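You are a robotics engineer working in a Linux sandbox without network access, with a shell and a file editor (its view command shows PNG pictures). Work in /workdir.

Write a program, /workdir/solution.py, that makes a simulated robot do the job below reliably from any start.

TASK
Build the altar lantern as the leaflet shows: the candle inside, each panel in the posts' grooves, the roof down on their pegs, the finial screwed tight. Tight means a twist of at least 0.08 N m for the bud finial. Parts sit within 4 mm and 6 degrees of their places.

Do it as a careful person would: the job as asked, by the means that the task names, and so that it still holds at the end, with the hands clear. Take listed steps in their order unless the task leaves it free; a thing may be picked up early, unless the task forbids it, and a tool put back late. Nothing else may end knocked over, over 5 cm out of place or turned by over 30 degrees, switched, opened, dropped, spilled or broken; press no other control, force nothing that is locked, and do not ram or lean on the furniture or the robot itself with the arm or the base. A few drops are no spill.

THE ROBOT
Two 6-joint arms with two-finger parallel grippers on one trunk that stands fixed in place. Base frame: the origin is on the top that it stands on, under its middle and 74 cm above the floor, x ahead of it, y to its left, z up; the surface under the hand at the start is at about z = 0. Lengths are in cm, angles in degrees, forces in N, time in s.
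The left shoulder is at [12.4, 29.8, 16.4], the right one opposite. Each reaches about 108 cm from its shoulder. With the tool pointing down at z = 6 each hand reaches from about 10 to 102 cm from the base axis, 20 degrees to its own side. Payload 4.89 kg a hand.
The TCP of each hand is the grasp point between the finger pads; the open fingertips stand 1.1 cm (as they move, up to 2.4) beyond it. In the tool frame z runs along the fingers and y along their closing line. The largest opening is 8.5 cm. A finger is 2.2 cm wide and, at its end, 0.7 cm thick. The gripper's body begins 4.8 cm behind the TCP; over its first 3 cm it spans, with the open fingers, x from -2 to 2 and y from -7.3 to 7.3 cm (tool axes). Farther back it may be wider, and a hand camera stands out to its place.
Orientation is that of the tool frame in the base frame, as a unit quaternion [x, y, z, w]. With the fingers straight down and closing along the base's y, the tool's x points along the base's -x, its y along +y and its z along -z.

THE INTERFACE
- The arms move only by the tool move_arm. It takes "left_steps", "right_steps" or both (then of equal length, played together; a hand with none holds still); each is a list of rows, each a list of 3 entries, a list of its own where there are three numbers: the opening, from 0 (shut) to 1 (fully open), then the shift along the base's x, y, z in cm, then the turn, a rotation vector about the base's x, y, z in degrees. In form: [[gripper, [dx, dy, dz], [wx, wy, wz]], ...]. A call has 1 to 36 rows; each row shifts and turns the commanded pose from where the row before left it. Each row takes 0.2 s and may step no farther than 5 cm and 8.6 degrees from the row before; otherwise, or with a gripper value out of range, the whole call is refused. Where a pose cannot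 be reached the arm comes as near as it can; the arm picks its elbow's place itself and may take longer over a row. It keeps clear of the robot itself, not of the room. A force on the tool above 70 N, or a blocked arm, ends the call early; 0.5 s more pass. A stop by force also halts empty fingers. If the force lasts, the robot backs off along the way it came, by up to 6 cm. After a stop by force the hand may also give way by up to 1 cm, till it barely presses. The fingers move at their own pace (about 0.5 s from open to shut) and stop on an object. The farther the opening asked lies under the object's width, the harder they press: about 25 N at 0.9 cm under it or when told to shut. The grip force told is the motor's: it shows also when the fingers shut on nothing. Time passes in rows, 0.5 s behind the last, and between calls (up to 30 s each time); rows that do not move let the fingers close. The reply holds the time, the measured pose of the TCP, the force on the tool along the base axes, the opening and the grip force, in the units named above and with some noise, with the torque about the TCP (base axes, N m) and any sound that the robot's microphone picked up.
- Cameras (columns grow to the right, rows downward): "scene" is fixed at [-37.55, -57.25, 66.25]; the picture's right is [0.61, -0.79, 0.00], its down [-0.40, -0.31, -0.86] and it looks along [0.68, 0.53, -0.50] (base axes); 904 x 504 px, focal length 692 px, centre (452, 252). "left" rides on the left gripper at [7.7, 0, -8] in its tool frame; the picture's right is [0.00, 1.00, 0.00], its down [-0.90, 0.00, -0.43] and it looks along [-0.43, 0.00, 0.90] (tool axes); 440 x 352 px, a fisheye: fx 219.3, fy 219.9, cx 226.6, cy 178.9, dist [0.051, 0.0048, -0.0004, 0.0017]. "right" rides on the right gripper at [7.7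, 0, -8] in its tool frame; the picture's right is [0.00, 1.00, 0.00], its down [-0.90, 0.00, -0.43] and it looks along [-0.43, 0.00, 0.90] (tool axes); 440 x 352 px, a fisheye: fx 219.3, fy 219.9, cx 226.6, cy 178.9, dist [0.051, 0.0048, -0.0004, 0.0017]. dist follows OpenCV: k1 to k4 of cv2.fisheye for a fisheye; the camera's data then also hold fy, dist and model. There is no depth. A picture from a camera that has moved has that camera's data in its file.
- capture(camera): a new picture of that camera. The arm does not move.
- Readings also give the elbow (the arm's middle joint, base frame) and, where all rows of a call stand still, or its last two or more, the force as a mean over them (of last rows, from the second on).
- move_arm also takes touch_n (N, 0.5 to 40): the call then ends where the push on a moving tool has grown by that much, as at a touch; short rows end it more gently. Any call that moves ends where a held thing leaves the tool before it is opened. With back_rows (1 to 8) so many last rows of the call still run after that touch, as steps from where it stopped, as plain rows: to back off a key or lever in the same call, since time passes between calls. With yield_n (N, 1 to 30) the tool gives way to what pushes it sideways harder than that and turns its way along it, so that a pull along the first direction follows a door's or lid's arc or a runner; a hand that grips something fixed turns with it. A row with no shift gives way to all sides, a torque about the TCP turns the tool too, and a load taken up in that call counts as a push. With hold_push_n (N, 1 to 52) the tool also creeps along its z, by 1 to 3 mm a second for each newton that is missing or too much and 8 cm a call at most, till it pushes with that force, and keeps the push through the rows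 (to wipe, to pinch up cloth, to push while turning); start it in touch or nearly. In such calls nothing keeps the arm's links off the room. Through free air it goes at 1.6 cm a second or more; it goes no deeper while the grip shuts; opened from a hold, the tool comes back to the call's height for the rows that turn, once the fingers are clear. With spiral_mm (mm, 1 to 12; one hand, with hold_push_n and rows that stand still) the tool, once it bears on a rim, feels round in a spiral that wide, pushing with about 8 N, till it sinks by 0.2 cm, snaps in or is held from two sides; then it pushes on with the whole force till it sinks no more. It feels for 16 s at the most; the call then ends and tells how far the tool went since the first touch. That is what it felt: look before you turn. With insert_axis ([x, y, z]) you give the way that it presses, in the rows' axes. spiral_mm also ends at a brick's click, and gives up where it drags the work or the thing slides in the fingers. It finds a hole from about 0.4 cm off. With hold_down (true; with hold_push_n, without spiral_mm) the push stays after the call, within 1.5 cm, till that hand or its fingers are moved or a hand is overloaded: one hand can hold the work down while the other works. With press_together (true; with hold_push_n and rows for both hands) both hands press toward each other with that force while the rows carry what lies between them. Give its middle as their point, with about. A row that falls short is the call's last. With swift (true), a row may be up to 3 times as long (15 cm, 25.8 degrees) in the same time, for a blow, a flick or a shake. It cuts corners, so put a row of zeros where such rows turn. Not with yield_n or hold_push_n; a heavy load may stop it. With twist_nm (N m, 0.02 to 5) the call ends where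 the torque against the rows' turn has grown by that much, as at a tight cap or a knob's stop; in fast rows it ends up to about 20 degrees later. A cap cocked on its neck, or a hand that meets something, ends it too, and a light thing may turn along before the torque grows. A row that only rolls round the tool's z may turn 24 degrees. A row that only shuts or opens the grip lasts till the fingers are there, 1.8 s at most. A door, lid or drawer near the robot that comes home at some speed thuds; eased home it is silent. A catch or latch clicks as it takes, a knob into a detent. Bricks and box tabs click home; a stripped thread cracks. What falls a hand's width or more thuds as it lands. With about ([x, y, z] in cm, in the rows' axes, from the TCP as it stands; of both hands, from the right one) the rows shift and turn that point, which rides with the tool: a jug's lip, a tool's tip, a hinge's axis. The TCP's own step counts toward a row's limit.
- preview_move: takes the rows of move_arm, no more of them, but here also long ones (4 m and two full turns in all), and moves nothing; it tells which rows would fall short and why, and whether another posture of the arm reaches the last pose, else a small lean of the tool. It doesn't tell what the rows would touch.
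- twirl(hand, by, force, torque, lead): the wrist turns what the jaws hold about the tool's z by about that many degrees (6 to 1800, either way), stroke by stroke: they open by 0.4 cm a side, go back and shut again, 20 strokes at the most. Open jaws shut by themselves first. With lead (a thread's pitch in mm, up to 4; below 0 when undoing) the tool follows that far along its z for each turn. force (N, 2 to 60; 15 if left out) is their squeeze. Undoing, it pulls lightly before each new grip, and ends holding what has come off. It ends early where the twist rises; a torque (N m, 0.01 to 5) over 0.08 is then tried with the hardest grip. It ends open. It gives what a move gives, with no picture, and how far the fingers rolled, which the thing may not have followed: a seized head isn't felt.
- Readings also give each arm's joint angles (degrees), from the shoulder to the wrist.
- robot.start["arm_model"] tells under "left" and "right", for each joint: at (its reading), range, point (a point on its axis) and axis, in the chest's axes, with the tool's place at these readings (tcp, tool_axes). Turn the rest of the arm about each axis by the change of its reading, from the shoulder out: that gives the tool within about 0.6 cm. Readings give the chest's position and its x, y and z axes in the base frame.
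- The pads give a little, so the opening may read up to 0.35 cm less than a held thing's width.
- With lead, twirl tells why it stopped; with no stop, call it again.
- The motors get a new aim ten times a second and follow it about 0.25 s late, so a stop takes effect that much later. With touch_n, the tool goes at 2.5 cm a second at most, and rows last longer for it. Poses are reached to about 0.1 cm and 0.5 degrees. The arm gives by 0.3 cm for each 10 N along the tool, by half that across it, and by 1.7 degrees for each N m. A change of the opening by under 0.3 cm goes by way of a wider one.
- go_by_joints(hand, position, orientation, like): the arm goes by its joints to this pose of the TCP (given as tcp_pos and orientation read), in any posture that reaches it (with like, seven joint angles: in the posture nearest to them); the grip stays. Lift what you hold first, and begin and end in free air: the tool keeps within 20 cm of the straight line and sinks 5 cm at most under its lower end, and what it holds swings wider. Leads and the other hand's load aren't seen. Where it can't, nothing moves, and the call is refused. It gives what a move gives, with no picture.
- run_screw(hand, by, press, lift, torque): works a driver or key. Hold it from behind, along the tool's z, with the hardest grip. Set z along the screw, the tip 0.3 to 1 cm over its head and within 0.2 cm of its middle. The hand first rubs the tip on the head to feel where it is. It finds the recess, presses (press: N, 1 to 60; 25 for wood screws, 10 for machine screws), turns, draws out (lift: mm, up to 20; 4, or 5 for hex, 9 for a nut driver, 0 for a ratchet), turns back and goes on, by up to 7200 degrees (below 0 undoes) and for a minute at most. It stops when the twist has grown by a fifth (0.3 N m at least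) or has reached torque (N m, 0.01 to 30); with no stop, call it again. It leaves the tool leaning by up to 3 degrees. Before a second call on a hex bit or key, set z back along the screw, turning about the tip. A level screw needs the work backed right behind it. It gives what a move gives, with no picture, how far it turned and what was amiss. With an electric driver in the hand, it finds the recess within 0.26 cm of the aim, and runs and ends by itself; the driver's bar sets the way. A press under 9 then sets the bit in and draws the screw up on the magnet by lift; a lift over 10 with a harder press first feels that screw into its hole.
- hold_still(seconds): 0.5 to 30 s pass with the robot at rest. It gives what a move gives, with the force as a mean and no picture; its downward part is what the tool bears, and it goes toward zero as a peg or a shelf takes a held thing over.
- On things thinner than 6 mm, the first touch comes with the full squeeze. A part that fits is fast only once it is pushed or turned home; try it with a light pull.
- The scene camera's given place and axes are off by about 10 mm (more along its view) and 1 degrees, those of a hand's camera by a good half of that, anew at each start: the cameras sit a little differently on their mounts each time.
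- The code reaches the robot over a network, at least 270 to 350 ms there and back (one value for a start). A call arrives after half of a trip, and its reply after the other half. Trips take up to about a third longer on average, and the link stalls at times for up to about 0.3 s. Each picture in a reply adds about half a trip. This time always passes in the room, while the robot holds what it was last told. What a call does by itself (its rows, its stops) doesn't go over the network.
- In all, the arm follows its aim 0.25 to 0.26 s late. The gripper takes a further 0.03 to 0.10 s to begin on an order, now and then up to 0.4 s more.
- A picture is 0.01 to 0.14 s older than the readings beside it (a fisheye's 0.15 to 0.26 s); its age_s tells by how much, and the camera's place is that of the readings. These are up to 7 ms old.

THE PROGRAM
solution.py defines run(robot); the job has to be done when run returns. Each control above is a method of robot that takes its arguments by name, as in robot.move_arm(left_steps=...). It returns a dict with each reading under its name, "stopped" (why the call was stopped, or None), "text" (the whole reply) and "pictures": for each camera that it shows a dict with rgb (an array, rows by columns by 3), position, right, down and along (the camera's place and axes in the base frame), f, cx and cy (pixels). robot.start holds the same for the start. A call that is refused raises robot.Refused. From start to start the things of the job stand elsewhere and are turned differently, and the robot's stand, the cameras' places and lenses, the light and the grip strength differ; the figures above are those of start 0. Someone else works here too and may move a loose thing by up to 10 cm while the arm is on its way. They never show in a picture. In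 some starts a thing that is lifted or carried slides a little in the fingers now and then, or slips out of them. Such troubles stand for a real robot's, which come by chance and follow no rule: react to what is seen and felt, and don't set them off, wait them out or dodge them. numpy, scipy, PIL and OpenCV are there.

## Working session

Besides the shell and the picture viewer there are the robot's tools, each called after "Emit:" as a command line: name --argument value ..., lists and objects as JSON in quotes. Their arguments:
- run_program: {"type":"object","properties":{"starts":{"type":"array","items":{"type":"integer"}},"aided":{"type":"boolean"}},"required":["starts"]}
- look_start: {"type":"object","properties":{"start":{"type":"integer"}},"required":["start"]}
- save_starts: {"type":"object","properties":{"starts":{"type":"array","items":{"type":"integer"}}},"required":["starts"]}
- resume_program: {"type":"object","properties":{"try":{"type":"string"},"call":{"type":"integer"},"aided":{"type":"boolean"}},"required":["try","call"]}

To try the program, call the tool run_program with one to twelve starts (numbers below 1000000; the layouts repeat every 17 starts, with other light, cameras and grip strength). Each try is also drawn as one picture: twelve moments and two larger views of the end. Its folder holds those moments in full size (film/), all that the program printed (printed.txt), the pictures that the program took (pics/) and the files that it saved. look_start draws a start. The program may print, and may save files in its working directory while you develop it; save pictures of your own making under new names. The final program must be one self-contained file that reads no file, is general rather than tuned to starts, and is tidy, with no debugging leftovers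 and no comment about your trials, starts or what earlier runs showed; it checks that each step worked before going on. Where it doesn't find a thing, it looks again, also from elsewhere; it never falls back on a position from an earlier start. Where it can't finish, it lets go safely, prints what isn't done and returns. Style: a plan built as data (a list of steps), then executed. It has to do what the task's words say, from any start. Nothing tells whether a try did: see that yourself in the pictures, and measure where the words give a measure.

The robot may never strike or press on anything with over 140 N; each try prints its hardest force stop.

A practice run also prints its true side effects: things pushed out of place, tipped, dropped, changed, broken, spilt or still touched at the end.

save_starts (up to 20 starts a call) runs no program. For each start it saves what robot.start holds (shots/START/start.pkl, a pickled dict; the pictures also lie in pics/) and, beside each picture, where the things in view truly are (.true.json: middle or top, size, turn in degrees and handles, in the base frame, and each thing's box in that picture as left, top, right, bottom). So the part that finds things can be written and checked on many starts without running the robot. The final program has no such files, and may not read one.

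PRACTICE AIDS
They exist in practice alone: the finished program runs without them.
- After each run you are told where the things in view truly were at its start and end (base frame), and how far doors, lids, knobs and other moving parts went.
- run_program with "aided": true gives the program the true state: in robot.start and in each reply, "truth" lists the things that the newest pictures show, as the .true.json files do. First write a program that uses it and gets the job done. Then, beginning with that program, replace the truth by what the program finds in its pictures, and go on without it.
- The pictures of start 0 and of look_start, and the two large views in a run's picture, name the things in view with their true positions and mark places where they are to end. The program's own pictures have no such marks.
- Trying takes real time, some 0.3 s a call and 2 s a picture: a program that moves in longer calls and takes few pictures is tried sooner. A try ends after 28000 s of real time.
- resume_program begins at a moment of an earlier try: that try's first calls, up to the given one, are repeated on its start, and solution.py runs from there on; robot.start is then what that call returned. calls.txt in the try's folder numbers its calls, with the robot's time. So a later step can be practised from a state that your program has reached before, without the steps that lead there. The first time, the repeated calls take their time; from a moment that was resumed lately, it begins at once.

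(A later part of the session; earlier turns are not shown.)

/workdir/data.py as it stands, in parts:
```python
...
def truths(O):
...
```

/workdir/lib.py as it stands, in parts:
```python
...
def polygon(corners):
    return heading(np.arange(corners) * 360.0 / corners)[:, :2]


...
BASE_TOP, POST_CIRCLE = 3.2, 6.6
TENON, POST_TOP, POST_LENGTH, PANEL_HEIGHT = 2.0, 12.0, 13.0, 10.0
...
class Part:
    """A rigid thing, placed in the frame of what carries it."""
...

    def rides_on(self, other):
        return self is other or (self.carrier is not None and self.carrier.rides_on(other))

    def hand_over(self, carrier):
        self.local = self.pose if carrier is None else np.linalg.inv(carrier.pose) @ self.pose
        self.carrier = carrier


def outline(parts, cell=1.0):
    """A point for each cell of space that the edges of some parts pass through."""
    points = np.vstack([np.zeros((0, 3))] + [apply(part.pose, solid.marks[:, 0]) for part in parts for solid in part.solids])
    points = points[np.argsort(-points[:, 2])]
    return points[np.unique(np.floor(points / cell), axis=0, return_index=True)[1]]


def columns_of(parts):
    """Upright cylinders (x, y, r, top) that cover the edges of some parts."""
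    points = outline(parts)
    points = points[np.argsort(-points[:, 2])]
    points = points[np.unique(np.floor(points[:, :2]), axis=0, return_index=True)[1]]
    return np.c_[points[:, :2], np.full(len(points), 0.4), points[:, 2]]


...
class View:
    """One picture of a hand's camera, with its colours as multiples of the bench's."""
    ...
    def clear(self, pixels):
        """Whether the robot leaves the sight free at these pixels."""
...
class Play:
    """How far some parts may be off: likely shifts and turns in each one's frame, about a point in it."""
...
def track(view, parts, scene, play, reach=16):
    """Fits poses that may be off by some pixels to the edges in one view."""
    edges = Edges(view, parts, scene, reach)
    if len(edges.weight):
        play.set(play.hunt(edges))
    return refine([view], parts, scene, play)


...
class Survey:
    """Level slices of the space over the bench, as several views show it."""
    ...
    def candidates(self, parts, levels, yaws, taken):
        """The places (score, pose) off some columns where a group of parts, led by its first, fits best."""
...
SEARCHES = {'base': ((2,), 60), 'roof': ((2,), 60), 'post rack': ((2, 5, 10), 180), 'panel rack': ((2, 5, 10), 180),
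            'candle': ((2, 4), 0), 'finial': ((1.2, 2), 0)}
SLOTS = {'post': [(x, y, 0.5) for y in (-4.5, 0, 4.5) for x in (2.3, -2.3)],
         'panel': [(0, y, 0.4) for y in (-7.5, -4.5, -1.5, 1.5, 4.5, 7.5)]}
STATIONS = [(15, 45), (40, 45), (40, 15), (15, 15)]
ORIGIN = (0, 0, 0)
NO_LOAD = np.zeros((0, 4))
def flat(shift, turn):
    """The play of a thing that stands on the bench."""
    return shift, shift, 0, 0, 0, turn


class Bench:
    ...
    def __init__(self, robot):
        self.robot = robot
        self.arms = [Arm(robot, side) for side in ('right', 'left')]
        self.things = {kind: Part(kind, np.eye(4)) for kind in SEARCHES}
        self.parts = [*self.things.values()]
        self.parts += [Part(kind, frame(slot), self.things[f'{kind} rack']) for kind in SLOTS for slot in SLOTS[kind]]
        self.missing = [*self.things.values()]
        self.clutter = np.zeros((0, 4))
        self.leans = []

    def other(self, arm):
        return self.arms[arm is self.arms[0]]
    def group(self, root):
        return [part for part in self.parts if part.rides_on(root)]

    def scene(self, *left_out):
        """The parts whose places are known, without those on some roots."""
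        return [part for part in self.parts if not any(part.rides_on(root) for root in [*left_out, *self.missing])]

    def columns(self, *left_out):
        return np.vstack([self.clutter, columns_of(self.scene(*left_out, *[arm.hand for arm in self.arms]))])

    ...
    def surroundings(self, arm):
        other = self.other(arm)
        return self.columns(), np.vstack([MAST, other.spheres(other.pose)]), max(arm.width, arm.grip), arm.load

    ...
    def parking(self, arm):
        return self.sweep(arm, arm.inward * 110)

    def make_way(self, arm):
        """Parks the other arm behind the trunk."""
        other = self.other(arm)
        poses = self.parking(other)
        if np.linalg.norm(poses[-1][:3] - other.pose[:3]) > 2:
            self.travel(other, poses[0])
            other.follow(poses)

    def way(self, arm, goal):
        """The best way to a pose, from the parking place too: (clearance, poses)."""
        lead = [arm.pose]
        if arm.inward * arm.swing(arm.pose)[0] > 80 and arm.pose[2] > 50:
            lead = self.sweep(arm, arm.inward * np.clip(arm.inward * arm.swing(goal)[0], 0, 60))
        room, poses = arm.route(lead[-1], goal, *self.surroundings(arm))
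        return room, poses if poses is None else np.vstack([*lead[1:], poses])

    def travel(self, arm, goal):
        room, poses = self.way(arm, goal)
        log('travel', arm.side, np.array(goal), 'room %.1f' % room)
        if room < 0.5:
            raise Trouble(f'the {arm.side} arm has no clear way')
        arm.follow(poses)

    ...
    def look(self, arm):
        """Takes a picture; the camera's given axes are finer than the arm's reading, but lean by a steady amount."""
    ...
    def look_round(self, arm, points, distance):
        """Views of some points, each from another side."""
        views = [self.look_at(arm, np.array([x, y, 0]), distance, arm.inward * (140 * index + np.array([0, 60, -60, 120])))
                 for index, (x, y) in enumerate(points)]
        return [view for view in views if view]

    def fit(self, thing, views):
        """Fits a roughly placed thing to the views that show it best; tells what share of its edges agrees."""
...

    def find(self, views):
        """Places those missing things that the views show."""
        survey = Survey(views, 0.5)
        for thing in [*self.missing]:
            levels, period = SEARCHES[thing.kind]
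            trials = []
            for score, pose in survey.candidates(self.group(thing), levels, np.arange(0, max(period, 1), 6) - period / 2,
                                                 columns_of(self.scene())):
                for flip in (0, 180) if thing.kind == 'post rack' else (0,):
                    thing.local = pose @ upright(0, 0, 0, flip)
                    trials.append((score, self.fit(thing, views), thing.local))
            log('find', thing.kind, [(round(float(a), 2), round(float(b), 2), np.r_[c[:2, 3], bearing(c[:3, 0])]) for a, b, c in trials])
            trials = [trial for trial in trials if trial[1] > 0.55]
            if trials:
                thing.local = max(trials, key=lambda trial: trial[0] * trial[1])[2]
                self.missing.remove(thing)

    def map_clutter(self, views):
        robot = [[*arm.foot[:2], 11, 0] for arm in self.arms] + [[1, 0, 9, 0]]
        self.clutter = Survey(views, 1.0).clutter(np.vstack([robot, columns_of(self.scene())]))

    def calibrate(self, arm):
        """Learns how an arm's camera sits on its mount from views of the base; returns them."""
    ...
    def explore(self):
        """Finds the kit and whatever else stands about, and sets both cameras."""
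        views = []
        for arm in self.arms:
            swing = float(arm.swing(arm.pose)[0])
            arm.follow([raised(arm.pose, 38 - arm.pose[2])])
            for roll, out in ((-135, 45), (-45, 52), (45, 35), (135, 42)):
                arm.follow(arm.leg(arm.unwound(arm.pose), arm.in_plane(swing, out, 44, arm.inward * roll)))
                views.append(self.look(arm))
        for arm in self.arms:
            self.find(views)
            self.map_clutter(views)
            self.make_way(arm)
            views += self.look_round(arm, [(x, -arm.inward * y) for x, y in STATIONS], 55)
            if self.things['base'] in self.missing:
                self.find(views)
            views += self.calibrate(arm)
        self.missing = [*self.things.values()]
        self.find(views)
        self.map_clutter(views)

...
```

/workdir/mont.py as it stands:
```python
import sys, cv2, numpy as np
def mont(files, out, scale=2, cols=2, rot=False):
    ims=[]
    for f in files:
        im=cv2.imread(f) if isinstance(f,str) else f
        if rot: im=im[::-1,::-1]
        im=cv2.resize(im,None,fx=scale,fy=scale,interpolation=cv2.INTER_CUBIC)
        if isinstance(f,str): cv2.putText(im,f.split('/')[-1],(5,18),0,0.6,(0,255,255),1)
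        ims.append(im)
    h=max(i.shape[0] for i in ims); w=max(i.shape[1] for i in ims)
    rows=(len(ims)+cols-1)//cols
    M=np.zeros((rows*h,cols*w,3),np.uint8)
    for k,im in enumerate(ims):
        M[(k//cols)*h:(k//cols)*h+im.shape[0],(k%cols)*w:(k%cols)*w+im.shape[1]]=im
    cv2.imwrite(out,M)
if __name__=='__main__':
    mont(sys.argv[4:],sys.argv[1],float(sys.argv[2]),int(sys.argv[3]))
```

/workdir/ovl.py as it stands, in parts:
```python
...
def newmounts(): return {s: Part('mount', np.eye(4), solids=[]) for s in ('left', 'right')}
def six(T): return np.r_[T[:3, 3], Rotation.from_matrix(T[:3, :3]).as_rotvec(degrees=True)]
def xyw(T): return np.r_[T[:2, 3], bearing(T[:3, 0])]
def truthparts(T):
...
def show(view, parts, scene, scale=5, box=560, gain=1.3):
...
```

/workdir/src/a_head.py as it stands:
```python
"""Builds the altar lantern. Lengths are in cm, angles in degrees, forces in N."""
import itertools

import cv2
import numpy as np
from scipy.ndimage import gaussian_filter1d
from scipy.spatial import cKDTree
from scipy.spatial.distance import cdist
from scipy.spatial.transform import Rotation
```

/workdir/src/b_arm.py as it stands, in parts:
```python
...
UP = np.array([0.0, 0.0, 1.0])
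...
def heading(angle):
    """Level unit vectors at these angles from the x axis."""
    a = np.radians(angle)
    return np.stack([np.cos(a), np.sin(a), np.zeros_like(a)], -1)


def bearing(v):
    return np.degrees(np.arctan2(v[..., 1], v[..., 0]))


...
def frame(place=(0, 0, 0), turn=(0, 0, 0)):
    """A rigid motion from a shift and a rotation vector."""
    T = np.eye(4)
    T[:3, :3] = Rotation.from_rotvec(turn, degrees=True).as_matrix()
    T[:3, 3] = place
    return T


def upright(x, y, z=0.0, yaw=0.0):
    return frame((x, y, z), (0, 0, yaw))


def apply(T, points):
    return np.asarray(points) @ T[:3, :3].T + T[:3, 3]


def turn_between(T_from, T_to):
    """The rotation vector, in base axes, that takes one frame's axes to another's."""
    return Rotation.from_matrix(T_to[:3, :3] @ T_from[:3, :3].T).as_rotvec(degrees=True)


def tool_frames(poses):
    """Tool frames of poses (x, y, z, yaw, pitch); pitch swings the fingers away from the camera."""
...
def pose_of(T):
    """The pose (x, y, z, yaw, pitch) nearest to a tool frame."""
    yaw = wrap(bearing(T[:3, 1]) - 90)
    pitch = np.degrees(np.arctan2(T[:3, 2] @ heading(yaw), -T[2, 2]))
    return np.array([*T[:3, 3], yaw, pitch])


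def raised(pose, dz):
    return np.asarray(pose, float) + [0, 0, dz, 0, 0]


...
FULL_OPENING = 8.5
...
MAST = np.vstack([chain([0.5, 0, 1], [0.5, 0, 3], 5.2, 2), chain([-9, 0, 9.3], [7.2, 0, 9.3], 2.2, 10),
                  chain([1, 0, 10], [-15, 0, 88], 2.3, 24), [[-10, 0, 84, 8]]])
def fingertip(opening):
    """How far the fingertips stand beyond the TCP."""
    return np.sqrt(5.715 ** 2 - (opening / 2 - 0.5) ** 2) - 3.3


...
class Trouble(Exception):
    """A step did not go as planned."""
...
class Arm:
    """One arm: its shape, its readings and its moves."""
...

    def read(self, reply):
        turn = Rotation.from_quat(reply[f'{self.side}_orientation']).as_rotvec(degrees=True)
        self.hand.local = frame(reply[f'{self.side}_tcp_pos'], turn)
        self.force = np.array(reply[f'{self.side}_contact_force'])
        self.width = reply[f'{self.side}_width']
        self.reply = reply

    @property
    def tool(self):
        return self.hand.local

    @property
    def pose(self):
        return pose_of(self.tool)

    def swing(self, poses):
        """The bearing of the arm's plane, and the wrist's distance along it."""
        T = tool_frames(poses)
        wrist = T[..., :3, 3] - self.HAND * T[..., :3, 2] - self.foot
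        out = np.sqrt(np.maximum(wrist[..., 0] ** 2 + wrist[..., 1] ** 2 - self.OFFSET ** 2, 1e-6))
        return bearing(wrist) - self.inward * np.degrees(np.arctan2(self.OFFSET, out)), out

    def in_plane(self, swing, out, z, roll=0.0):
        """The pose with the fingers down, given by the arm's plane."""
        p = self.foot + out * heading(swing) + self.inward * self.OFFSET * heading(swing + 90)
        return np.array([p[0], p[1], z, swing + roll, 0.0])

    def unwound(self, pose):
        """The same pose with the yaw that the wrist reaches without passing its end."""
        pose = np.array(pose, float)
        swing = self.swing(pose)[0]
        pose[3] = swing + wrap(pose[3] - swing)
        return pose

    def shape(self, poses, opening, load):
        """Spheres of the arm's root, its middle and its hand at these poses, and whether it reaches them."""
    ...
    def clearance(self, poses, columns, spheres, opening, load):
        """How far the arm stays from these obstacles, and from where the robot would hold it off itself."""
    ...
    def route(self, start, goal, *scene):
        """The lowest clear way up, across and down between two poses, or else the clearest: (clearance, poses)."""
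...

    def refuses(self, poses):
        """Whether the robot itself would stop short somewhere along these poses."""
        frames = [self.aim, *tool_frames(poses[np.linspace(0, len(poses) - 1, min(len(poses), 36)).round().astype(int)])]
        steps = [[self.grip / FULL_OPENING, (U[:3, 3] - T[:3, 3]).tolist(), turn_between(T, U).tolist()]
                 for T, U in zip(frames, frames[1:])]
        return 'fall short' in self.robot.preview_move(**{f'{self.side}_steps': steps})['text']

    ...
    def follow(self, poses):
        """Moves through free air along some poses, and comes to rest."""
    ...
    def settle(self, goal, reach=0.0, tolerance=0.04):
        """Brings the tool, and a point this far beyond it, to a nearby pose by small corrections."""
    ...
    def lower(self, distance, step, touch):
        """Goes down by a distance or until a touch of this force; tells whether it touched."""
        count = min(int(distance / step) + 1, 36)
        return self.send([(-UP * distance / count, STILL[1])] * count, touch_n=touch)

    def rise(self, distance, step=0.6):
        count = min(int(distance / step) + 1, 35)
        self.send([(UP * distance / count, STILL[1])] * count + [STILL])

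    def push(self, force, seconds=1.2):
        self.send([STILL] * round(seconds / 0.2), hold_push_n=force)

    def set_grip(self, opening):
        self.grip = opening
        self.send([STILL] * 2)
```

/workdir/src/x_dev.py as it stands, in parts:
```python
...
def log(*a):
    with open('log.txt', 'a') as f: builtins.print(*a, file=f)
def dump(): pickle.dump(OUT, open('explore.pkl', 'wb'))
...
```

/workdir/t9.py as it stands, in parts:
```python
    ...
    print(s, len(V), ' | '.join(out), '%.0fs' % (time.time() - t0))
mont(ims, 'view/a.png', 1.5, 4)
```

```bash
cd /workdir && for s in 255 268 270; do echo == $s; grep -vE "^   " runs/017_start$s/log.txt | sed -e 's/array//g; s/np.float64//g; s/  */ /g' | awk '/^travel/{printf "%s|", $0; next} {print}' | cut -c1-330; done
```

```text
== 255
find base [(0.73, 0.45, ([ 14.71, -8.66, -34.15]))]
find roof [(0.86, 0.42, ([ 26.69, -31.89, -18.06]))]
find post rack [(0.51, 0.55, ([19.65, 13.46, 0.95])), (0.51, 0.29, ([ 20.6 , 12.48, -179.52]))]
find panel rack [(0.54, 0.64, ([33.4 , 21.72, 2.96]))]
find candle [(0.72, 0.4, ([11.46, 9.26, 0. ]))]
find finial [(0.33, 0.57, ([33.49, -3.92, 0. ]))]
travel left [35.36 35.16 52. 13.29 0. ] room 5.0|find base [(0.72, 0.42, ([ 14.72, -8.65, -34.23]))]
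find roof [(0.84, 0.46, ([ 26.6 , -31.83, -17.93]))]
find post rack [(0.52, 0.55, ([19.65, 13.45, 0.75])), (0.52, 0.34, ([ 20.79, 12.44, 179.45]))]
find candle [(0.64, 0.38, ([11.88, 9.69, 0. ]))]
calibrate right 6 ((0.0), (0.0)) [0. 0. 0. 0. 0. 0. 0. 0. 0.] [ 14.72 -8.65 -34.23]
CRASH Traceback (most recent call last):
 File "solution.py", line 994, in run
 File "solution.py", line 963, in explore
 File "solution.py", line 945, in calibrate
<run_path>.Trouble: the right camera could not be set by the base

== 268
find base [(0.79, 0.54, ([13.98, 15.28, 14.49]))]
find roof [(0.83, 0.35, ([38.64, -3.51, 23.92]))]
find post rack [(0.53, 0.53, ([ 28.85, 41.53, -14.88])), (0.53, 0.37, ([ 29.02, 42.12, 164.24]))]
find panel rack [(0.55, 0.43, ([43.26, 37.8 , -0.82]))]
find candle [(0.71, 0.47, ([46.76, 13.84, 0. ]))]
find finial [(0.45, 0.39, ([ 25.14, -19.49, 0. ]))]
travel left [36.13 42.77 52. 27.86 0. ] room 6.0|find base [(0.71, 0.59, ([13.97, 15.3 , 14.48]))]
find roof [(0.82, 0.57, ([39.02, -3.96, 23.27]))]
find post rack [(0.53, 0.53, ([ 28.85, 41.53, -14.88])), (0.53, 0.37, ([ 29.02, 42.12, 164.24]))]
find panel rack [(0.54, 0.43, ([43.26, 37.8 , -0.82]))]
find candle [(0.58, 0.55, ([46.6 , 13.88, 0. ])), (0.49, 0.22, ([ 54.78, -42.58, 0. ]))]
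find finial [(0.27, 0.5, ([ 25.32, -19.67, 0. ]))]
calibrate right 6 ((0.9351765811041904), (2098.455954432452)) [ 0.02 -0.08 -0.77 -1.3 0.72 -0.97 -0.27 -0.46 0.17] [13.82 14.78 14.98]
find post rack [(0.56, 0.63, ([ 28.63, 42.25, -14.75])), (0.56, 0.39, ([ 28.84, 42.15, 165.16]))]
find panel rack [(0.58, 0.53, ([43.09, 38.2 , -1.19]))]
find finial [(0.61, 0.99, ([ 25.14, -19.25, 0. ]))]
travel right [ 1.24 -12.24 52. 72.69 0. ] room 3.3|calibrate left 6 ((0.9560221170328934), (2087.8775017539983)) [ 1.64 0.14 -0.3 0.62 -0.88 0.29 -0.01 -0. -0.01] [13.8 14.77 14.94]
find base [(0.81, 0.96, ([13.81, 14.79, 14.95]))]
find roof [(0.83, 0.88, ([38.7 , -3.17, 23.65]))]
find post rack [(0.63, 0.94, ([ 28.63, 42.2 , -14.88])), (0.63, 0.76, ([ 28.63, 42.26, 165.16]))]
find panel rack [(0.69, 0.96, ([43.13, 38.44, -1.31]))]
find candle [(0.88, 0.78, ([46.79, 13.78, 0. ]))]
find finial [(0.7, 1.0, ([ 25.13, -19.23, 0. ]))]
FOUND [] {'base': ([13.81, 14.79, 14.95]), 'roof': ([38.7 , -3.17, 23.65]), 'post rack': ([ 28.63, 42.2 , -14.88]), 'panel rack': ([43.13, 38.44, -1.31]), 'candle': ([46.79, 13.78, 0. ]), 'finial': ([ 25.13, -19.23, 0. ])} cpu 107
== 270
find base [(0.76, 0.89, ([ 8.29, -17.98, -0.15]))]
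find roof [(0.8, 0.77, ([ 30.83, -27.88, -4.31]))]
find post rack [(0.63, 0.71, ([14.6 , 9.65, 26.91])), (0.63, 0.65, ([ 14.63, 9.67, -153.12]))]
find panel rack [(0.62, 0.53, ([33.15, 7.96, -8.22]))]
find candle [(0.91, 0.64, ([ 32.8 , -10.89, 0. ]))]
find finial [(0.77, 0.88, ([ 20.94, -42.73, 0. ]))]
travel left [ 25.6 19.1 52. -23.04 0. ] room 5.0|calibrate right 6 ((0.9344985252600767), (2111.744825928184)) [-0.31 -0.16 -0.33 -0.71 -0.04 0.57 -0.14 0.23 0.03] [ 8.15 -17.75 -0.06]
find panel rack [(0.63, 0.53, ([33.15, 7.96, -8.22]))]
travel right [ 8.07 -11.93 52. 59.66 0. ] room 6.8|calibrate left 6 ((0.9261104816588184), (2122.0148983548984)) [-0.96 0.19 0.13 0.14 0.43 0.52 -0.02 -0.01 -0.05] [ 8.14 -17.75 -0.21]
find base [(0.79, 0.91, ([ 8.14, -17.75, -0.13]))]
find roof [(0.81, 0.93, ([ 30.69, -27.64, -4.68]))]
find post rack [(0.6, 0.95, ([14.83, 9.95, 26.91])), (0.6, 0.82, ([ 14.84, 9.95, -153.13]))]
find panel rack [(0.65, 0.96, ([32.96, 7.79, -8.61]))]
find candle [(0.91, 0.8, ([ 33.02, -10.72, 0. ]))]
find finial [(0.79, 1.0, ([ 20.93, -42.54, 0. ]))]
FOUND [] {'base': ([ 8.14, -17.75, -0.13]), 'roof': ([ 30.69, -27.64, -4.68]), 'post rack': ([14.83, 9.95, 26.91]), 'panel rack': ([32.96, 7.79, -8.61]), 'candle': ([ 33.02, -10.72, 0. ]), 'finial': ([ 20.93, -42.54, 0. ])} cpu 79
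```

```bash
cd /workdir && python3 - <<'EOF'
s = open('src/f_bench.py').read()
a = s.index("    def find(self, views):"); b = s.index("    def map_clutter")
s = s[:a] + '''    def candidates(self, survey, thing):
        levels, period = SEARCHES[thing.kind]
        return survey.candidates(self.group(thing), levels, np.arange(0, max(period, 1), 6) - period / 2, columns_of(self.scene()))

    def sketch(self, views):
        """Places the large things roughly, by their colours and shapes alone."""
        survey = Survey(views, 0.5)
        for thing in [thing for thing in self.missing if SEARCHES[thing.kind][1]]:
            for score, pose in self.candidates(survey, thing)[:1]:
                log('sketch', thing.kind, round(float(score), 2), np.r_[pose[:2, 3], bearing(pose[:3, 0])])
                if score > 0.4:
                    thing.local = pose
                    self.missing.remove(thing)

    def find(self, views):
        """Places those missing things whose colours and edges the views show."""
        survey = Survey(views, 0.5)
        for thing in [*self.missing]:
            trials = []
            for score, pose in self.candidates(survey, thing):
                for flip in (0, 180) if thing.kind == 'post rack' else (0,):
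                    thing.local = pose @ upright(0, 0, 0, flip)
                    trials.append((score, self.fit(thing, views), thing.local))
            log('find', thing.kind, [(round(float(a), 2), round(float(b), 2), np.r_[c[:2, 3], bearing(c[:3, 0])]) for a, b, c in trials])
            trials = [trial for trial in trials if trial[1] > 0.6]
            if trials:
                thing.local = max(trials, key=lambda trial: trial[0] * trial[1])[2]
                self.missing.remove(thing)

''' + s[b:]
a = s.index("        for arm in self.arms:\n            self.find(views)")
s = s[:a] + '''        self.sketch(views)
        self.map_clutter(views)
        for arm in self.arms:
            self.make_way(arm)
            views += self.look_round(arm, [(x, -arm.inward * y) for x, y in STATIONS], 55)
            if self.things['base'] in self.missing:
                views += self.look_round(arm, [(x, arm.inward * y) for x, y in STATIONS], 55)
                self.sketch(views)
            views += self.calibrate(arm)
        self.missing = [*self.things.values()]
        self.find(views)
        self.map_clutter(views)
        self.active = self.arms[-1]

    def search(self, arm, thing):
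        """Looks for a thing again: round where it was, then all over the bench."""
        spots = [[(x, side * y) for side in (-1, 1) for x, y in STATIONS]]
        if thing not in self.missing:
            spots.insert(0, thing.pose[:2, 3] + 7 * polygon(5))
            self.missing.append(thing)
        views = []
        for points in spots:
            views += self.look_round(arm, points, 50)
            if views:
                self.find(views)
            if thing not in self.missing:
                return
        raise Trouble(f'the {thing.kind} is not to be found')
'''
s = s.replace("[(x, y, 0.5) for y in (-4.5, 0, 4.5) for x in (2.3, -2.3)]", "[(x, y, 0.5) for x in (-2.3, 2.3) for y in (-4.5, 0, 4.5)]")
s = s.replace("        self.leans = []\n", "        self.leans = []\n        self.active = None\n")
s = s.replace('''            other.follow(poses)

''', '''            other.follow(poses)
        self.active = arm

''').replace("        self.active = self.arms[-1]\n", "")
open('src/f_bench.py', 'w').write(s)
s = open('src/c_shapes.py').read()
s = s.replace('''    def rides_on(self, other):''', '''    @property
    def root(self):
        return self if self.carrier is None else self.carrier.root

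    @property
    def height(self):
        return max(solid.corners[:, 2].max() for solid in self.solids)

    def rides_on(self, other):''')
open('src/c_shapes.py', 'w').write(s)
s = open('src/a_head.py').read()
s = s.replace("import itertools\n", "import itertools\nfrom collections import namedtuple\n")
open('src/a_head.py', 'w').write(s)
EOF
cat > src/g_build.py <<'EOF'


# ---------------------------------------------------------------- handling the parts

# height: of the TCP over the part's foot; opening, shut, width: of the jaws before, asked and when holding;
# turns: of the tool about the part, best first; period: the turn after which the part fits its place again;
# entry: how far over its seat the part first meets its place; play: how it may shift in the jaws.
Handling = namedtuple('Handling', 'height opening shut width turns period entry play')
ANY_TURN = range(0, 360, 30)
HANDLING = {
    'candle': Handling(3.6, 6.0, 2.9, 3.75, ANY_TURN, 30, 0.6, (0.1, 0.02, 0.15, 0, 1.0, 0)),
    'post': Handling(11.5, 3.4, 1.0, 2.0, (0, 10, -10, 180), 360, TENON, (0.05, 0.02, 0.15, 0.1, 1.0, 3.0)),
    'panel': Handling(9.2, 1.7, 0.0, 0.5, (0, 180), 180, PANEL_HEIGHT, (0.05, 0.02, 0.15, 0.1, 1.0, 0.2)),
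    'roof': Handling(5.95, 5.0, 2.2, 3.4, ANY_TURN, 60, 1.0, (0.1, 0.02, 0.1, 0.1, 1.0, 2.0)),
    'finial': Handling(2.75, 4.6, 1.8, 2.65, ANY_TURN, 30, 0.45, (0.1, 0.02, 0.15, 0, 1.0, 0)),
}
HOVER = 1.5
PROBES = [np.zeros(3)] * 2 + [radius * heading(angle + 450 * radius) for radius in (0.1, 0.2) for angle in (0, 180, 90, 270)]

Step = namedtuple('Step', 'name kind onto seat')
Grasp = namedtuple('Grasp', 'arm turn spin')


def grip_pose(place, kind, turn):
    """The pose of the tool that holds an upright part at a place."""
    return np.array([*apply(place, HANDLING[kind].height * UP), bearing(place[:3, 0]) + turn, 0])


def load_of(part, in_hand):
    """Spheres, in the tool frame, of a part that is held like this."""
    points = outline([Part(part.kind, in_hand)])
    return np.c_[points, np.full(len(points), 0.4)]


class Builder(Bench):
    """Takes parts and sets them in their places."""

    def next_part(self, kind):
        return next(part for part in self.parts if part.kind == kind and not part.rides_on(self.things['base']))

    def standoff(self, part):
        """How far over its grip the open hand stands to look at a part."""
        how = HANDLING[part.kind]
        return part.height - how.height + fingertip(how.opening) + 2.0

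    def grasps(self, step, part):
        """The ways to take a part and to set it down, best first."""
        how, carrier = HANDLING[part.kind], self.things[step.onto]
        every, at_source, at_seat = self.columns(), self.columns(part.root), self.columns(carrier.root)
        rated = []
        for arm in self.arms:
            other = self.other(arm)
            spheres = np.vstack([MAST, other.spheres(self.parking(other)[-1])])

            def room(pose, near, rolls=(0,)):
                poses = np.array([pose + [0, 0, 0, roll, 0] for roll in rolls])
                return min(arm.clearance(poses, near, spheres, how.opening, NO_LOAD),
                           arm.clearance(raised(poses, 14), every, spheres, how.opening, NO_LOAD), 4.0)

            seats = {}
            for turn in how.turns:
                take = grip_pose(part.pose, part.kind, turn)
                first = room(take, at_source)
                for spin in range(0, 360, how.period):
                    put = grip_pose(carrier.pose @ step.seat, part.kind, turn + spin)
                    if (turn + spin) % 360 not in seats:
                        seats[(turn + spin) % 360] = room(put, at_seat, (-100, -50, 0, 50) if part.kind == 'finial' else (0,))
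                    least = min(first, seats[(turn + spin) % 360])
                    rolls = np.array([arm.unwound(pose)[3] - arm.swing(pose)[0] for pose in (take, put)])
                    cost = (np.abs(rolls).sum() + np.ptp(rolls)) / 600 + (arm is not self.active) - least
                    if least > 0.3:
                        rated.append((cost + (how.turns.index(turn) if part.kind == 'post' else 0), least, Grasp(arm, turn, spin)))
        rated.sort(key=lambda entry: entry[0])
        log('grasps', step.name, [(g.arm.side[0], g.turn, g.spin, round(float(least), 1)) for _, least, g in rated[:3]], len(rated))
        return [grasp for _, _, grasp in rated]

    def approach(self, step, part):
        """Brings the open hand over a part by the best grasp whose whole way is clear; returns that grasp."""
        how, carrier = HANDLING[part.kind], self.things[step.onto]
        grasps = self.grasps(step, part)
        for arm in dict.fromkeys(grasp.arm for grasp in grasps):
            self.make_way(arm)
            arm.grip = how.opening
            for grasp in [grasp for grasp in grasps if grasp.arm is arm][:12]:
                take = grip_pose(part.pose, part.kind, grasp.turn)
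                put = grip_pose(carrier.pose @ step.seat, part.kind, grasp.turn + grasp.spin)
                room, there = self.way(arm, raised(take, self.standoff(part)))
                load = load_of(part, np.linalg.inv(tool_frames(take)) @ part.pose)
                spare, over = arm.route(raised(take, 3), raised(put, how.entry + HOVER), self.columns(part),
                                        self.surroundings(arm)[1], how.width, load)
                log('approach', arm.side, grasp[1:], 'room %.1f %.1f' % (room, spare))
                if min(room, spare) > 0.5 and not arm.refuses(there, [take], over, [put]):
                    arm.follow(there)
                    return grasp
        raise Trouble('no arm can take it to its place')

    def sight(self, view, thing):
        """Follows a thing, with all that it carries, in a view; tells whether it is where it was."""
        before = thing.local
        turn = 1.5 if SEARCHES[thing.kind][1] else 0
        share, amount = track(view, self.group(thing), self.scene(), Play((thing, flat(0.25, turn), ORIGIN)))
        log('sight', thing.kind, '%.2f %.0f' % (share, amount), six(np.linalg.inv(before) @ thing.local))
        if share < 0.6 or amount < 15:
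            thing.local = before
        return thing.local is not before

    def sight_held(self, view, part):
        """Follows how the held part sits in the jaws."""
        how = HANDLING[part.kind]
        before = part.local
        spread = np.array(how.play)
        share, amount = track(view, [part], self.scene(), Play((part, spread, how.height * UP)))
        log('held', part.kind, '%.2f %.0f' % (share, amount), 'foot', part.local[:3, 3] - before[:3, 3], 'turn', turn_between(before, part.local))
        if share < 0.5:
            part.local = before

    def take(self, step, part):
        """Picks a part up; returns the grasp that holds it."""
        how = HANDLING[part.kind]
        for _ in range(4):
            if part.root in self.missing:
                self.search(self.active, part.root)
            grasp = self.approach(step, part)
            if self.sight(self.look(grasp.arm), part.root):
                break
            self.search(grasp.arm, part.root)
        else:
            raise Trouble('it is not where it was seen')
        arm, pose = grasp.arm, grip_pose(part.pose, part.kind, grasp.turn)
        arm.settle(raised(pose, self.standoff(part)), tolerance=0.06)
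        if arm.lower(arm.pose[2] - pose[2], 0.5, 6):
            raise Trouble('the fingers met something')
        arm.settle(pose, tolerance=0.07)
        sits = np.linalg.inv(arm.tool) @ part.pose
        arm.set_grip(how.shut)
        if abs(arm.width - how.width) > 0.3:
            raise Trouble('the fingers did not get it')
        part.carrier = arm.hand
        part.local = frame((sits[0, 3], 0, sits[2, 3]), (0, 180, 0)) @ upright(0, 0, 0, -grasp.turn)
        arm.load = load_of(part, part.local)
        arm.rise(3)
        return grasp

    def seat_pose(self, step, part, grasp):
        """The pose of the tool that puts the held part's foot on its seat."""
        seat = self.things[step.onto].pose @ step.seat @ upright(0, 0, 0, grasp.spin)
        pose = pose_of(seat @ np.linalg.inv(part.local))
        pose[:3] = seat[:3, 3] - tool_frames(pose)[:3, :3] @ part.local[:3, 3]
        return pose

    def insert(self, step, part, grasp):
        """Carries the held part to its place and feels it in, looking again after each miss."""
        how, arm, lantern = HANDLING[part.kind], grasp.arm, self.things['base']
        self.travel(arm, raised(self.seat_pose(step, part, grasp), how.entry + HOVER))
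        for attempt, probe in enumerate(PROBES):
            view = self.look(arm)
            self.sight_held(view, part)
            self.sight(view, lantern)
            seated = self.seat_pose(step, part, grasp)
            seated[:3] += apply(upright(0, 0, 0, seated[3]), probe)
            bite = min(how.entry, 1.0)
            arm.settle(raised(seated, how.entry + 0.5), how.height)
            touched = arm.lower(0.5 + bite, 0.12, 4)
            foot = lambda: 10 * apply(upright(0, 0, 0, -seated[3]), apply(arm.tool, part.local[:3, 3]) - apply(tool_frames(seated), part.local[:3, 3]) + apply(upright(0, 0, 0, seated[3]), probe))
            log('ENTRY', step.name, attempt, touched, 'foot mm', foot())
            if touched and arm.pose[2] - seated[2] > how.entry - 0.5 * bite:
                arm.push(7)
                log('PUSHED', step.name, attempt, 'foot mm', foot())
            if arm.pose[2] - seated[2] < how.entry - 0.5 * bite:
                arm.lower(max(arm.pose[2] - seated[2], 0) + 0.4, 0.35, 5)
                for force in (8, 14):
                    if arm.pose[2] - seated[2] > 0.15:
                        arm.push(force, 1.6 + 0.5 * (arm.pose[2] - seated[2]))
                log('HOME', step.name, attempt, 'foot mm', foot())
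                if arm.pose[2] - seated[2] < 0.25:
                    return
            arm.rise(seated[2] + how.entry + HOVER - arm.pose[2])
        raise Trouble('it does not go into its place')

    def release(self, step, part, grasp):
        how, arm = HANDLING[part.kind], grasp.arm
        arm.set_grip(how.opening)
        part.carrier, part.local = self.things[step.onto], step.seat @ upright(0, 0, 0, grasp.spin)
        arm.load = NO_LOAD
        arm.rise(self.standoff(part), 1.0)

    def inspect(self, step, part, arm):
        """Checks that a part stands in its place."""
        view = self.look(arm)
        self.sight(view, self.things['base'])
        seated = part.local
        spin = 3 if HANDLING[part.kind].period > 30 else 0
        share, amount = track(view, [part], self.scene(), Play((part, (0.1, 0.1, 0.2, 0.5, 0.5, spin), ORIGIN)))
        log('INSPECT', step.name, '%.2f %.0f' % (share, amount), six(np.linalg.inv(seated) @ part.local))
        part.local = seated

    def screw(self, step, part, grasp):
        """Turns the finial, which rests on its stud, until it is tight."""
        arm = grasp.arm
        rest = self.seat_pose(step, part, grasp)
        rest[4] = 0
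        for turn in range(10):
            reply = self.robot.twirl(hand=arm.side, by=360, force=15, torque=0.12, lead=1.0)
            arm.read(reply)
            arm.aim, arm.grip = arm.tool.copy(), arm.width
            log('TWIRL', turn, arm.pose - rest, reply['stopped'], reply['fingers rolled'])
            if reply['stopped']:
                return
            arm.settle(raised(rest, -0.1 * min(turn + 1, 6)), tolerance=0.06)

    def mount(self, step):
        part = self.next_part(step.kind)
        grasp = self.take(step, part)
        self.insert(step, part, grasp)
        if part.kind == 'finial':
            self.screw(step, part, grasp)
        self.release(step, part, grasp)
        self.inspect(step, part, grasp.arm)
EOF
cat > src/h_plan.py <<'EOF'


# ---------------------------------------------------------------- the plan

PANEL_CIRCLE = POST_CIRCLE * np.cos(np.radians(30))
PLAN = [
    Step('candle', 'candle', 'base', upright(0, 0, BASE_TOP)),
    *[Step(f'post {n + 1}', 'post', 'base', upright(0, 0, 0, 60 * n) @ upright(POST_CIRCLE, 0, BASE_TOP - TENON))
      for n in range(6)],
    *[Step(f'panel {n + 1}', 'panel', 'base', upright(0, 0, 0, 60 * n + 30) @ upright(PANEL_CIRCLE, 0, BASE_TOP, 90))
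      for n in range(6)],
    Step('roof', 'roof', 'base', upright(0, 0, 13.25)),
    Step('finial', 'finial', 'roof', upright(0, 0, 5.85)),
]
EOF
python3 - <<'EOF'
s = open('/workdir/src/b_arm.py').read()
a = s.index("    def refuses"); b = s.index("        steps = [[self.grip / FULL_OPENING, (U")
s = s[:a] + '''    def refuses(self, *ways):
        """Whether the robot itself would stop short somewhere along these ways."""
        poses = [way[int(index)] for way in ways for index in np.linspace(0, len(way) - 1, min(len(way), 17))]
        frames = [self.aim, *tool_frames(poses)]
''' + s[b:]
s = s.replace("        return 'fall short' in self.robot.preview_move(**{f'{self.side}_steps': steps})['text']", "        text = self.robot.preview_move(**{f'{self.side}_steps': steps})['text']\n        log('   preview', text[:200])\n        return 'fall short' in text")
open('/workdir/src/b_arm.py', 'w').write(s)
s = open('/workdir/src/x_dev.py').read()
s += "def six(T): return np.r_[T[:3, 3], Rotation.from_matrix(T[:3, :3]).as_rotvec(degrees=True)]\n"
open('/workdir/src/x_dev.py', 'w').write(s)
EOF
cat > src/exp3.py <<'EOF'

def run(robot):
    b = Builder(robot); t0 = time.process_time()
    try:
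        b.explore()
        log('FOUND', [p.kind for p in b.missing], {k: np.r_[p.pose[:2, 3], bearing(p.pose[:3, 0])] for k, p in b.things.items()}, 'cpu %.0f' % (time.process_time() - t0))
        for step in PLAN:
            log('STEP', step.name, 'cpu %.0f' % (time.process_time() - t0)); b.mount(step)
    except Exception as e:
        import traceback; log('CRASH', traceback.format_exc())
    finally: dump()
EOF
./build.sh src/exp3.py
cat > mock.py <<'EOF'
# planning only: exact arms, true places, clutter from the old survey pictures
import lib, pickle, sys, time, os
from lib import *
from data import *
L = []
lib.log = lambda *a: L.append(' '.join(map(str, a))); lib.trace = lambda *a: None
def truthparts(T):
    P = {}
    for k, n in (('base', 'lantern base'), ('candle', 'battery candle'), ('roof', 'lantern roof'), ('finial', 'bud finial')):
        t = T[n][0]; P[k] = upright(*t['centre'][:2], 0, t['yaw'])
    for k, n in (('post', 'lantern post'), ('panel', 'pierced panel')):
        P[k + ' rack'] = upright(*np.mean([t['centre'] for t in T[n]], 0)[:2], 0, np.mean([t['yaw'] for t in T[n]]))
    return P
class Mock:
    def __init__(s, r):
        s.start = dict(r, arm_model={'left': {'point': [[6, 42, 0]]}, 'right': {'point': [[6, -42, 0]]}}, stopped=None, text=''); s.now = dict(s.start); s.rows = 0
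    def move_arm(s, **kw):
        k = 'left' if 'left_steps' in kw else 'right'
        p = np.array(s.now[k + '_tcp_pos'], float); R = Rotation.from_quat(s.now[k + '_orientation'])
        for g, d, w in kw[k + '_steps']: p += d; R = Rotation.from_rotvec(w, degrees=True) * R; s.rows += 1
        s.now = dict(s.now, **{k + '_tcp_pos': p, k + '_orientation': R.as_quat(), k + '_width': g * 8.5}); return s.now
    def preview_move(s, **kw): return s.now
def views(s, b):
    O = load(s); cal = pickle.load(open('cal.pkl', 'rb'))[s]; V = []
    for o in O:
        k = o['side']; m = Mock(dict(o['other'], **o['reply'])); arms = {q: Arm(m, q) for q in ('left', 'right')}; a = arms[k]; oth = arms['left' if k == 'right' else 'right']
        root, mid, _, _ = a.shape(a.pose, 8, NO_LOAD)
        V.append(View(o['pic'], a.tool, Part('m', cal[k], solids=[]), a.width, np.vstack([MAST, root[0], mid[0, :-8], oth.spheres(oth.pose)])))
    return V
def setup(s):
    O = load(s); b = Builder(Mock(dict(O[0]['other'], **O[0]['reply'])))
    for k, T in truthparts(truths(O)).items(): b.things[k].local = T
    b.missing = []
    f = f'/tmp/clutter{s}.npy'
    if not os.path.exists(f): b.map_clutter(views(s, b)); np.save(f, b.clutter)
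    b.clutter = np.load(f); return b
if __name__ == '__main__':
  for s in map(int, sys.argv[1:]):
    b = setup(s); t0 = time.time(); out = []; L.clear()
    try:
        R, Lf = b.arms; b.make_way(R); b.travel(R, R.in_plane(10, 40, 40)); b.make_way(Lf); b.travel(Lf, Lf.in_plane(-10, 40, 40))
        for step in PLAN:
            part = b.next_part(step.kind); how = HANDLING[part.kind]; n = len(L)
            g = b.approach(step, part); a = g.arm
            take = grip_pose(part.pose, part.kind, g.turn); a.follow([take]); a.set_grip(how.width); part.hand_over(a.hand); a.load = load_of(part, part.local); a.rise(3)
            b.travel(a, raised(b.seat_pose(step, part, g), how.entry + HOVER)); a.follow([b.seat_pose(step, part, g)]); b.release(step, part, g)
            least = [l for l in L[n:] if l.startswith('grasps')][0].split(')')[0].split(', ')[-1]
            out.append(f"{step.kind[:2]}:{a.side[0].upper()}{g.turn if step.kind == 'post' and g.turn else ''}({least}{'*' * (sum(l.startswith('approach') for l in L[n:]) - 1)})")
    except Trouble as e: out.append(f'TROUBLE {e} ' + ' / '.join(L[-3:]))
    print(s % 17, len(b.clutter), ' '.join(out), '%.0fs' % (time.time() - t0), flush=True)
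EOF
(python3 mock.py 17 18 19 20 21 22 23 24 25 > /tmp/m1 2>&1 &  python3 mock.py 26 27 28 29 30 31 32 33 > /tmp/m2 2>&1; wait); cat /tmp/m1 /tmp/m2 | cut -c1-420
```

```text
Still running in the background as job /tmp/bash_jobs.1000/7a79d27020a0 (pid 3618).
```

```bash
cat /tmp/m1 /tmp/m2 | cut -c1-420
```

```text
0 1111 ca:L(2.2) po:L(4.0) po:L(4.0) po:L(4.0) po:L(3.7) po:L(2.2) po:L(3.8) pa:L(4.0) pa:L(4.0) pa:L(4.0) pa:L(2.6) pa:L(3.8) pa:L(4.0) ro:L(0.3) fi:L(4.0) 90s
1 1310 ca:L(4.0) po:L(1.8) po:L(4.0) po:L(4.0) po:L(4.0) po:L(4.0) po:R(4.0) pa:R(4.0) pa:R(4.0) pa:R(4.0) pa:R(4.0) pa:R(4.0) pa:R(4.0) ro:R(0.9) fi:R(3.3) 107s
2 1578 ca:L(1.5) po:R(3.5) po:R(3.6) po:R(3.1) po:R(4.0) po:R(4.0) po:R(3.6) pa:R(3.0) pa:R(4.0) pa:R(4.0) pa:R(4.0) pa:R(4.0) pa:R(3.0) ro:R(3.9) fi:R(4.0) 124s
3 1479 ca:L(3.8) po:L(4.0) po:L(4.0) po:R(4.0) po:R(4.0) po:R(4.0) po:R(4.0) pa:R(1.1) pa:R(2.6) pa:R(4.0) pa:R(4.0) pa:R(4.0) pa:R(4.0) ro:R(1.9) fi:R(4.0) 98s
4 840 ca:L(4.0) TROUBLE no arm can take it to its place    preview  / travel left [ 38.   -1.2   8.9 -29.   -0. ] room 3.0 / grasps post 1 [] 0 5s
5 1115 ca:L(1.0) po:R(4.0) po:R10(4.0) po:R(3.7) po:R(3.5) po:R(3.5) po:R(3.6) pa:L(3.2) pa:L(3.7) pa:L(3.0) pa:L(3.6) pa:L(3.0) pa:L(4.0) ro:L(2.3) fi:L(2.9) 92s
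9 1043 ca:L(2.0) po:L(1.9) po:L(4.0) po:L10(4.0) po:L(4.0) po:L(4.0) po:L(1.8) pa:L(3.9) pa:L(4.0) pa:L(4.0) pa:L(4.0) pa:L(4.0) TROUBLE no arm can take it to its place    preview  / travel left [41.68 -5.45 23.9  28.   -0.  ] room 2.8 / grasps panel 6 [] 0 63s
10 1398 ca:L(4.0) po:L(4.0) po:L(4.0) po:L(4.0) po:L(4.0) po:L(4.0) po:L(4.0) pa:L(4.0) pa:L(3.1) pa:L(3.1) pa:R(4.0) pa:R(4.0) pa:R(4.0) ro:R(2.3) fi:L(4.0) 108s
11 1947 TROUBLE no arm can take it to its place travel right [ 30.26 -24.12  52.    10.     0.  ] room 5.2 / travel left [ 43.07  21.86  40.   -10.     0.  ] room 5.0 / grasps candle [] 0 3s
12 1234 ca:L(4.0) po:L(1.1) po:L(1.0) po:L(2.5) po:L(1.0) po:L(1.0) po:L(2.9) pa:L(4.0) pa:L(4.0) pa:L(4.0) pa:L(4.0) pa:L(4.0) pa:L(4.0) ro:L(1.1) fi:L(3.7) 105s
13 1032 TROUBLE no arm can take it to its place travel right [ 30.26 -24.12  52.    10.     0.  ] room 9.5 / travel left [ 43.07  21.86  40.   -10.     0.  ] room 9.0 / grasps candle [] 0 2s
14 1454 ca:R(3.1) po:R(4.0) po:R(2.8) po:R(2.8) po:R(4.0) po:R(3.0) po:R(3.0) pa:R(4.0) pa:R(3.0) pa:R(3.9) pa:R(4.0) pa:R(4.0) pa:R(4.0) ro:R(4.0) fi:L(3.6) 109s
15 1562 ca:L(2.9) po:R(2.7) po:R(2.8) po:L(4.0) po:L(3.0) po:L(3.0) po:L(4.0) pa:R(4.0) pa:L(4.0) pa:L(4.0) pa:L(3.0) pa:R(3.8) pa:R(4.0) ro:L(1.3) fi:L(0.9) 132s
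```

```bash
cd /workdir && kill -- -3618 2>/dev/null; cat > t10.py <<'EOF'
from mock import *
from mont import mont
ims = []
for s in map(int, sys.argv[1:]):
    b = setup(s); im = np.zeros((320, 528, 3), np.uint8)
    for x, y, r, top in sorted(b.columns().tolist(), key=lambda c: c[3]):
        c = cv2.applyColorMap(np.array([[min(top * 8, 255)]], np.uint8), cv2.COLORMAP_TURBO)[0, 0].tolist()
        cv2.circle(im, (int((66 - y) * 4), int((68 - x) * 4)), 2, c, -1)
    cv2.putText(im, str(s % 17), (5, 300), 0, 0.8, (255, 255, 255)); ims.append(im)
mont(ims, 'view/a.png', 1, 3)
EOF
python3 t10.py 17 21 26 28 30 32 29 19 22
```

```text
(no output)
```

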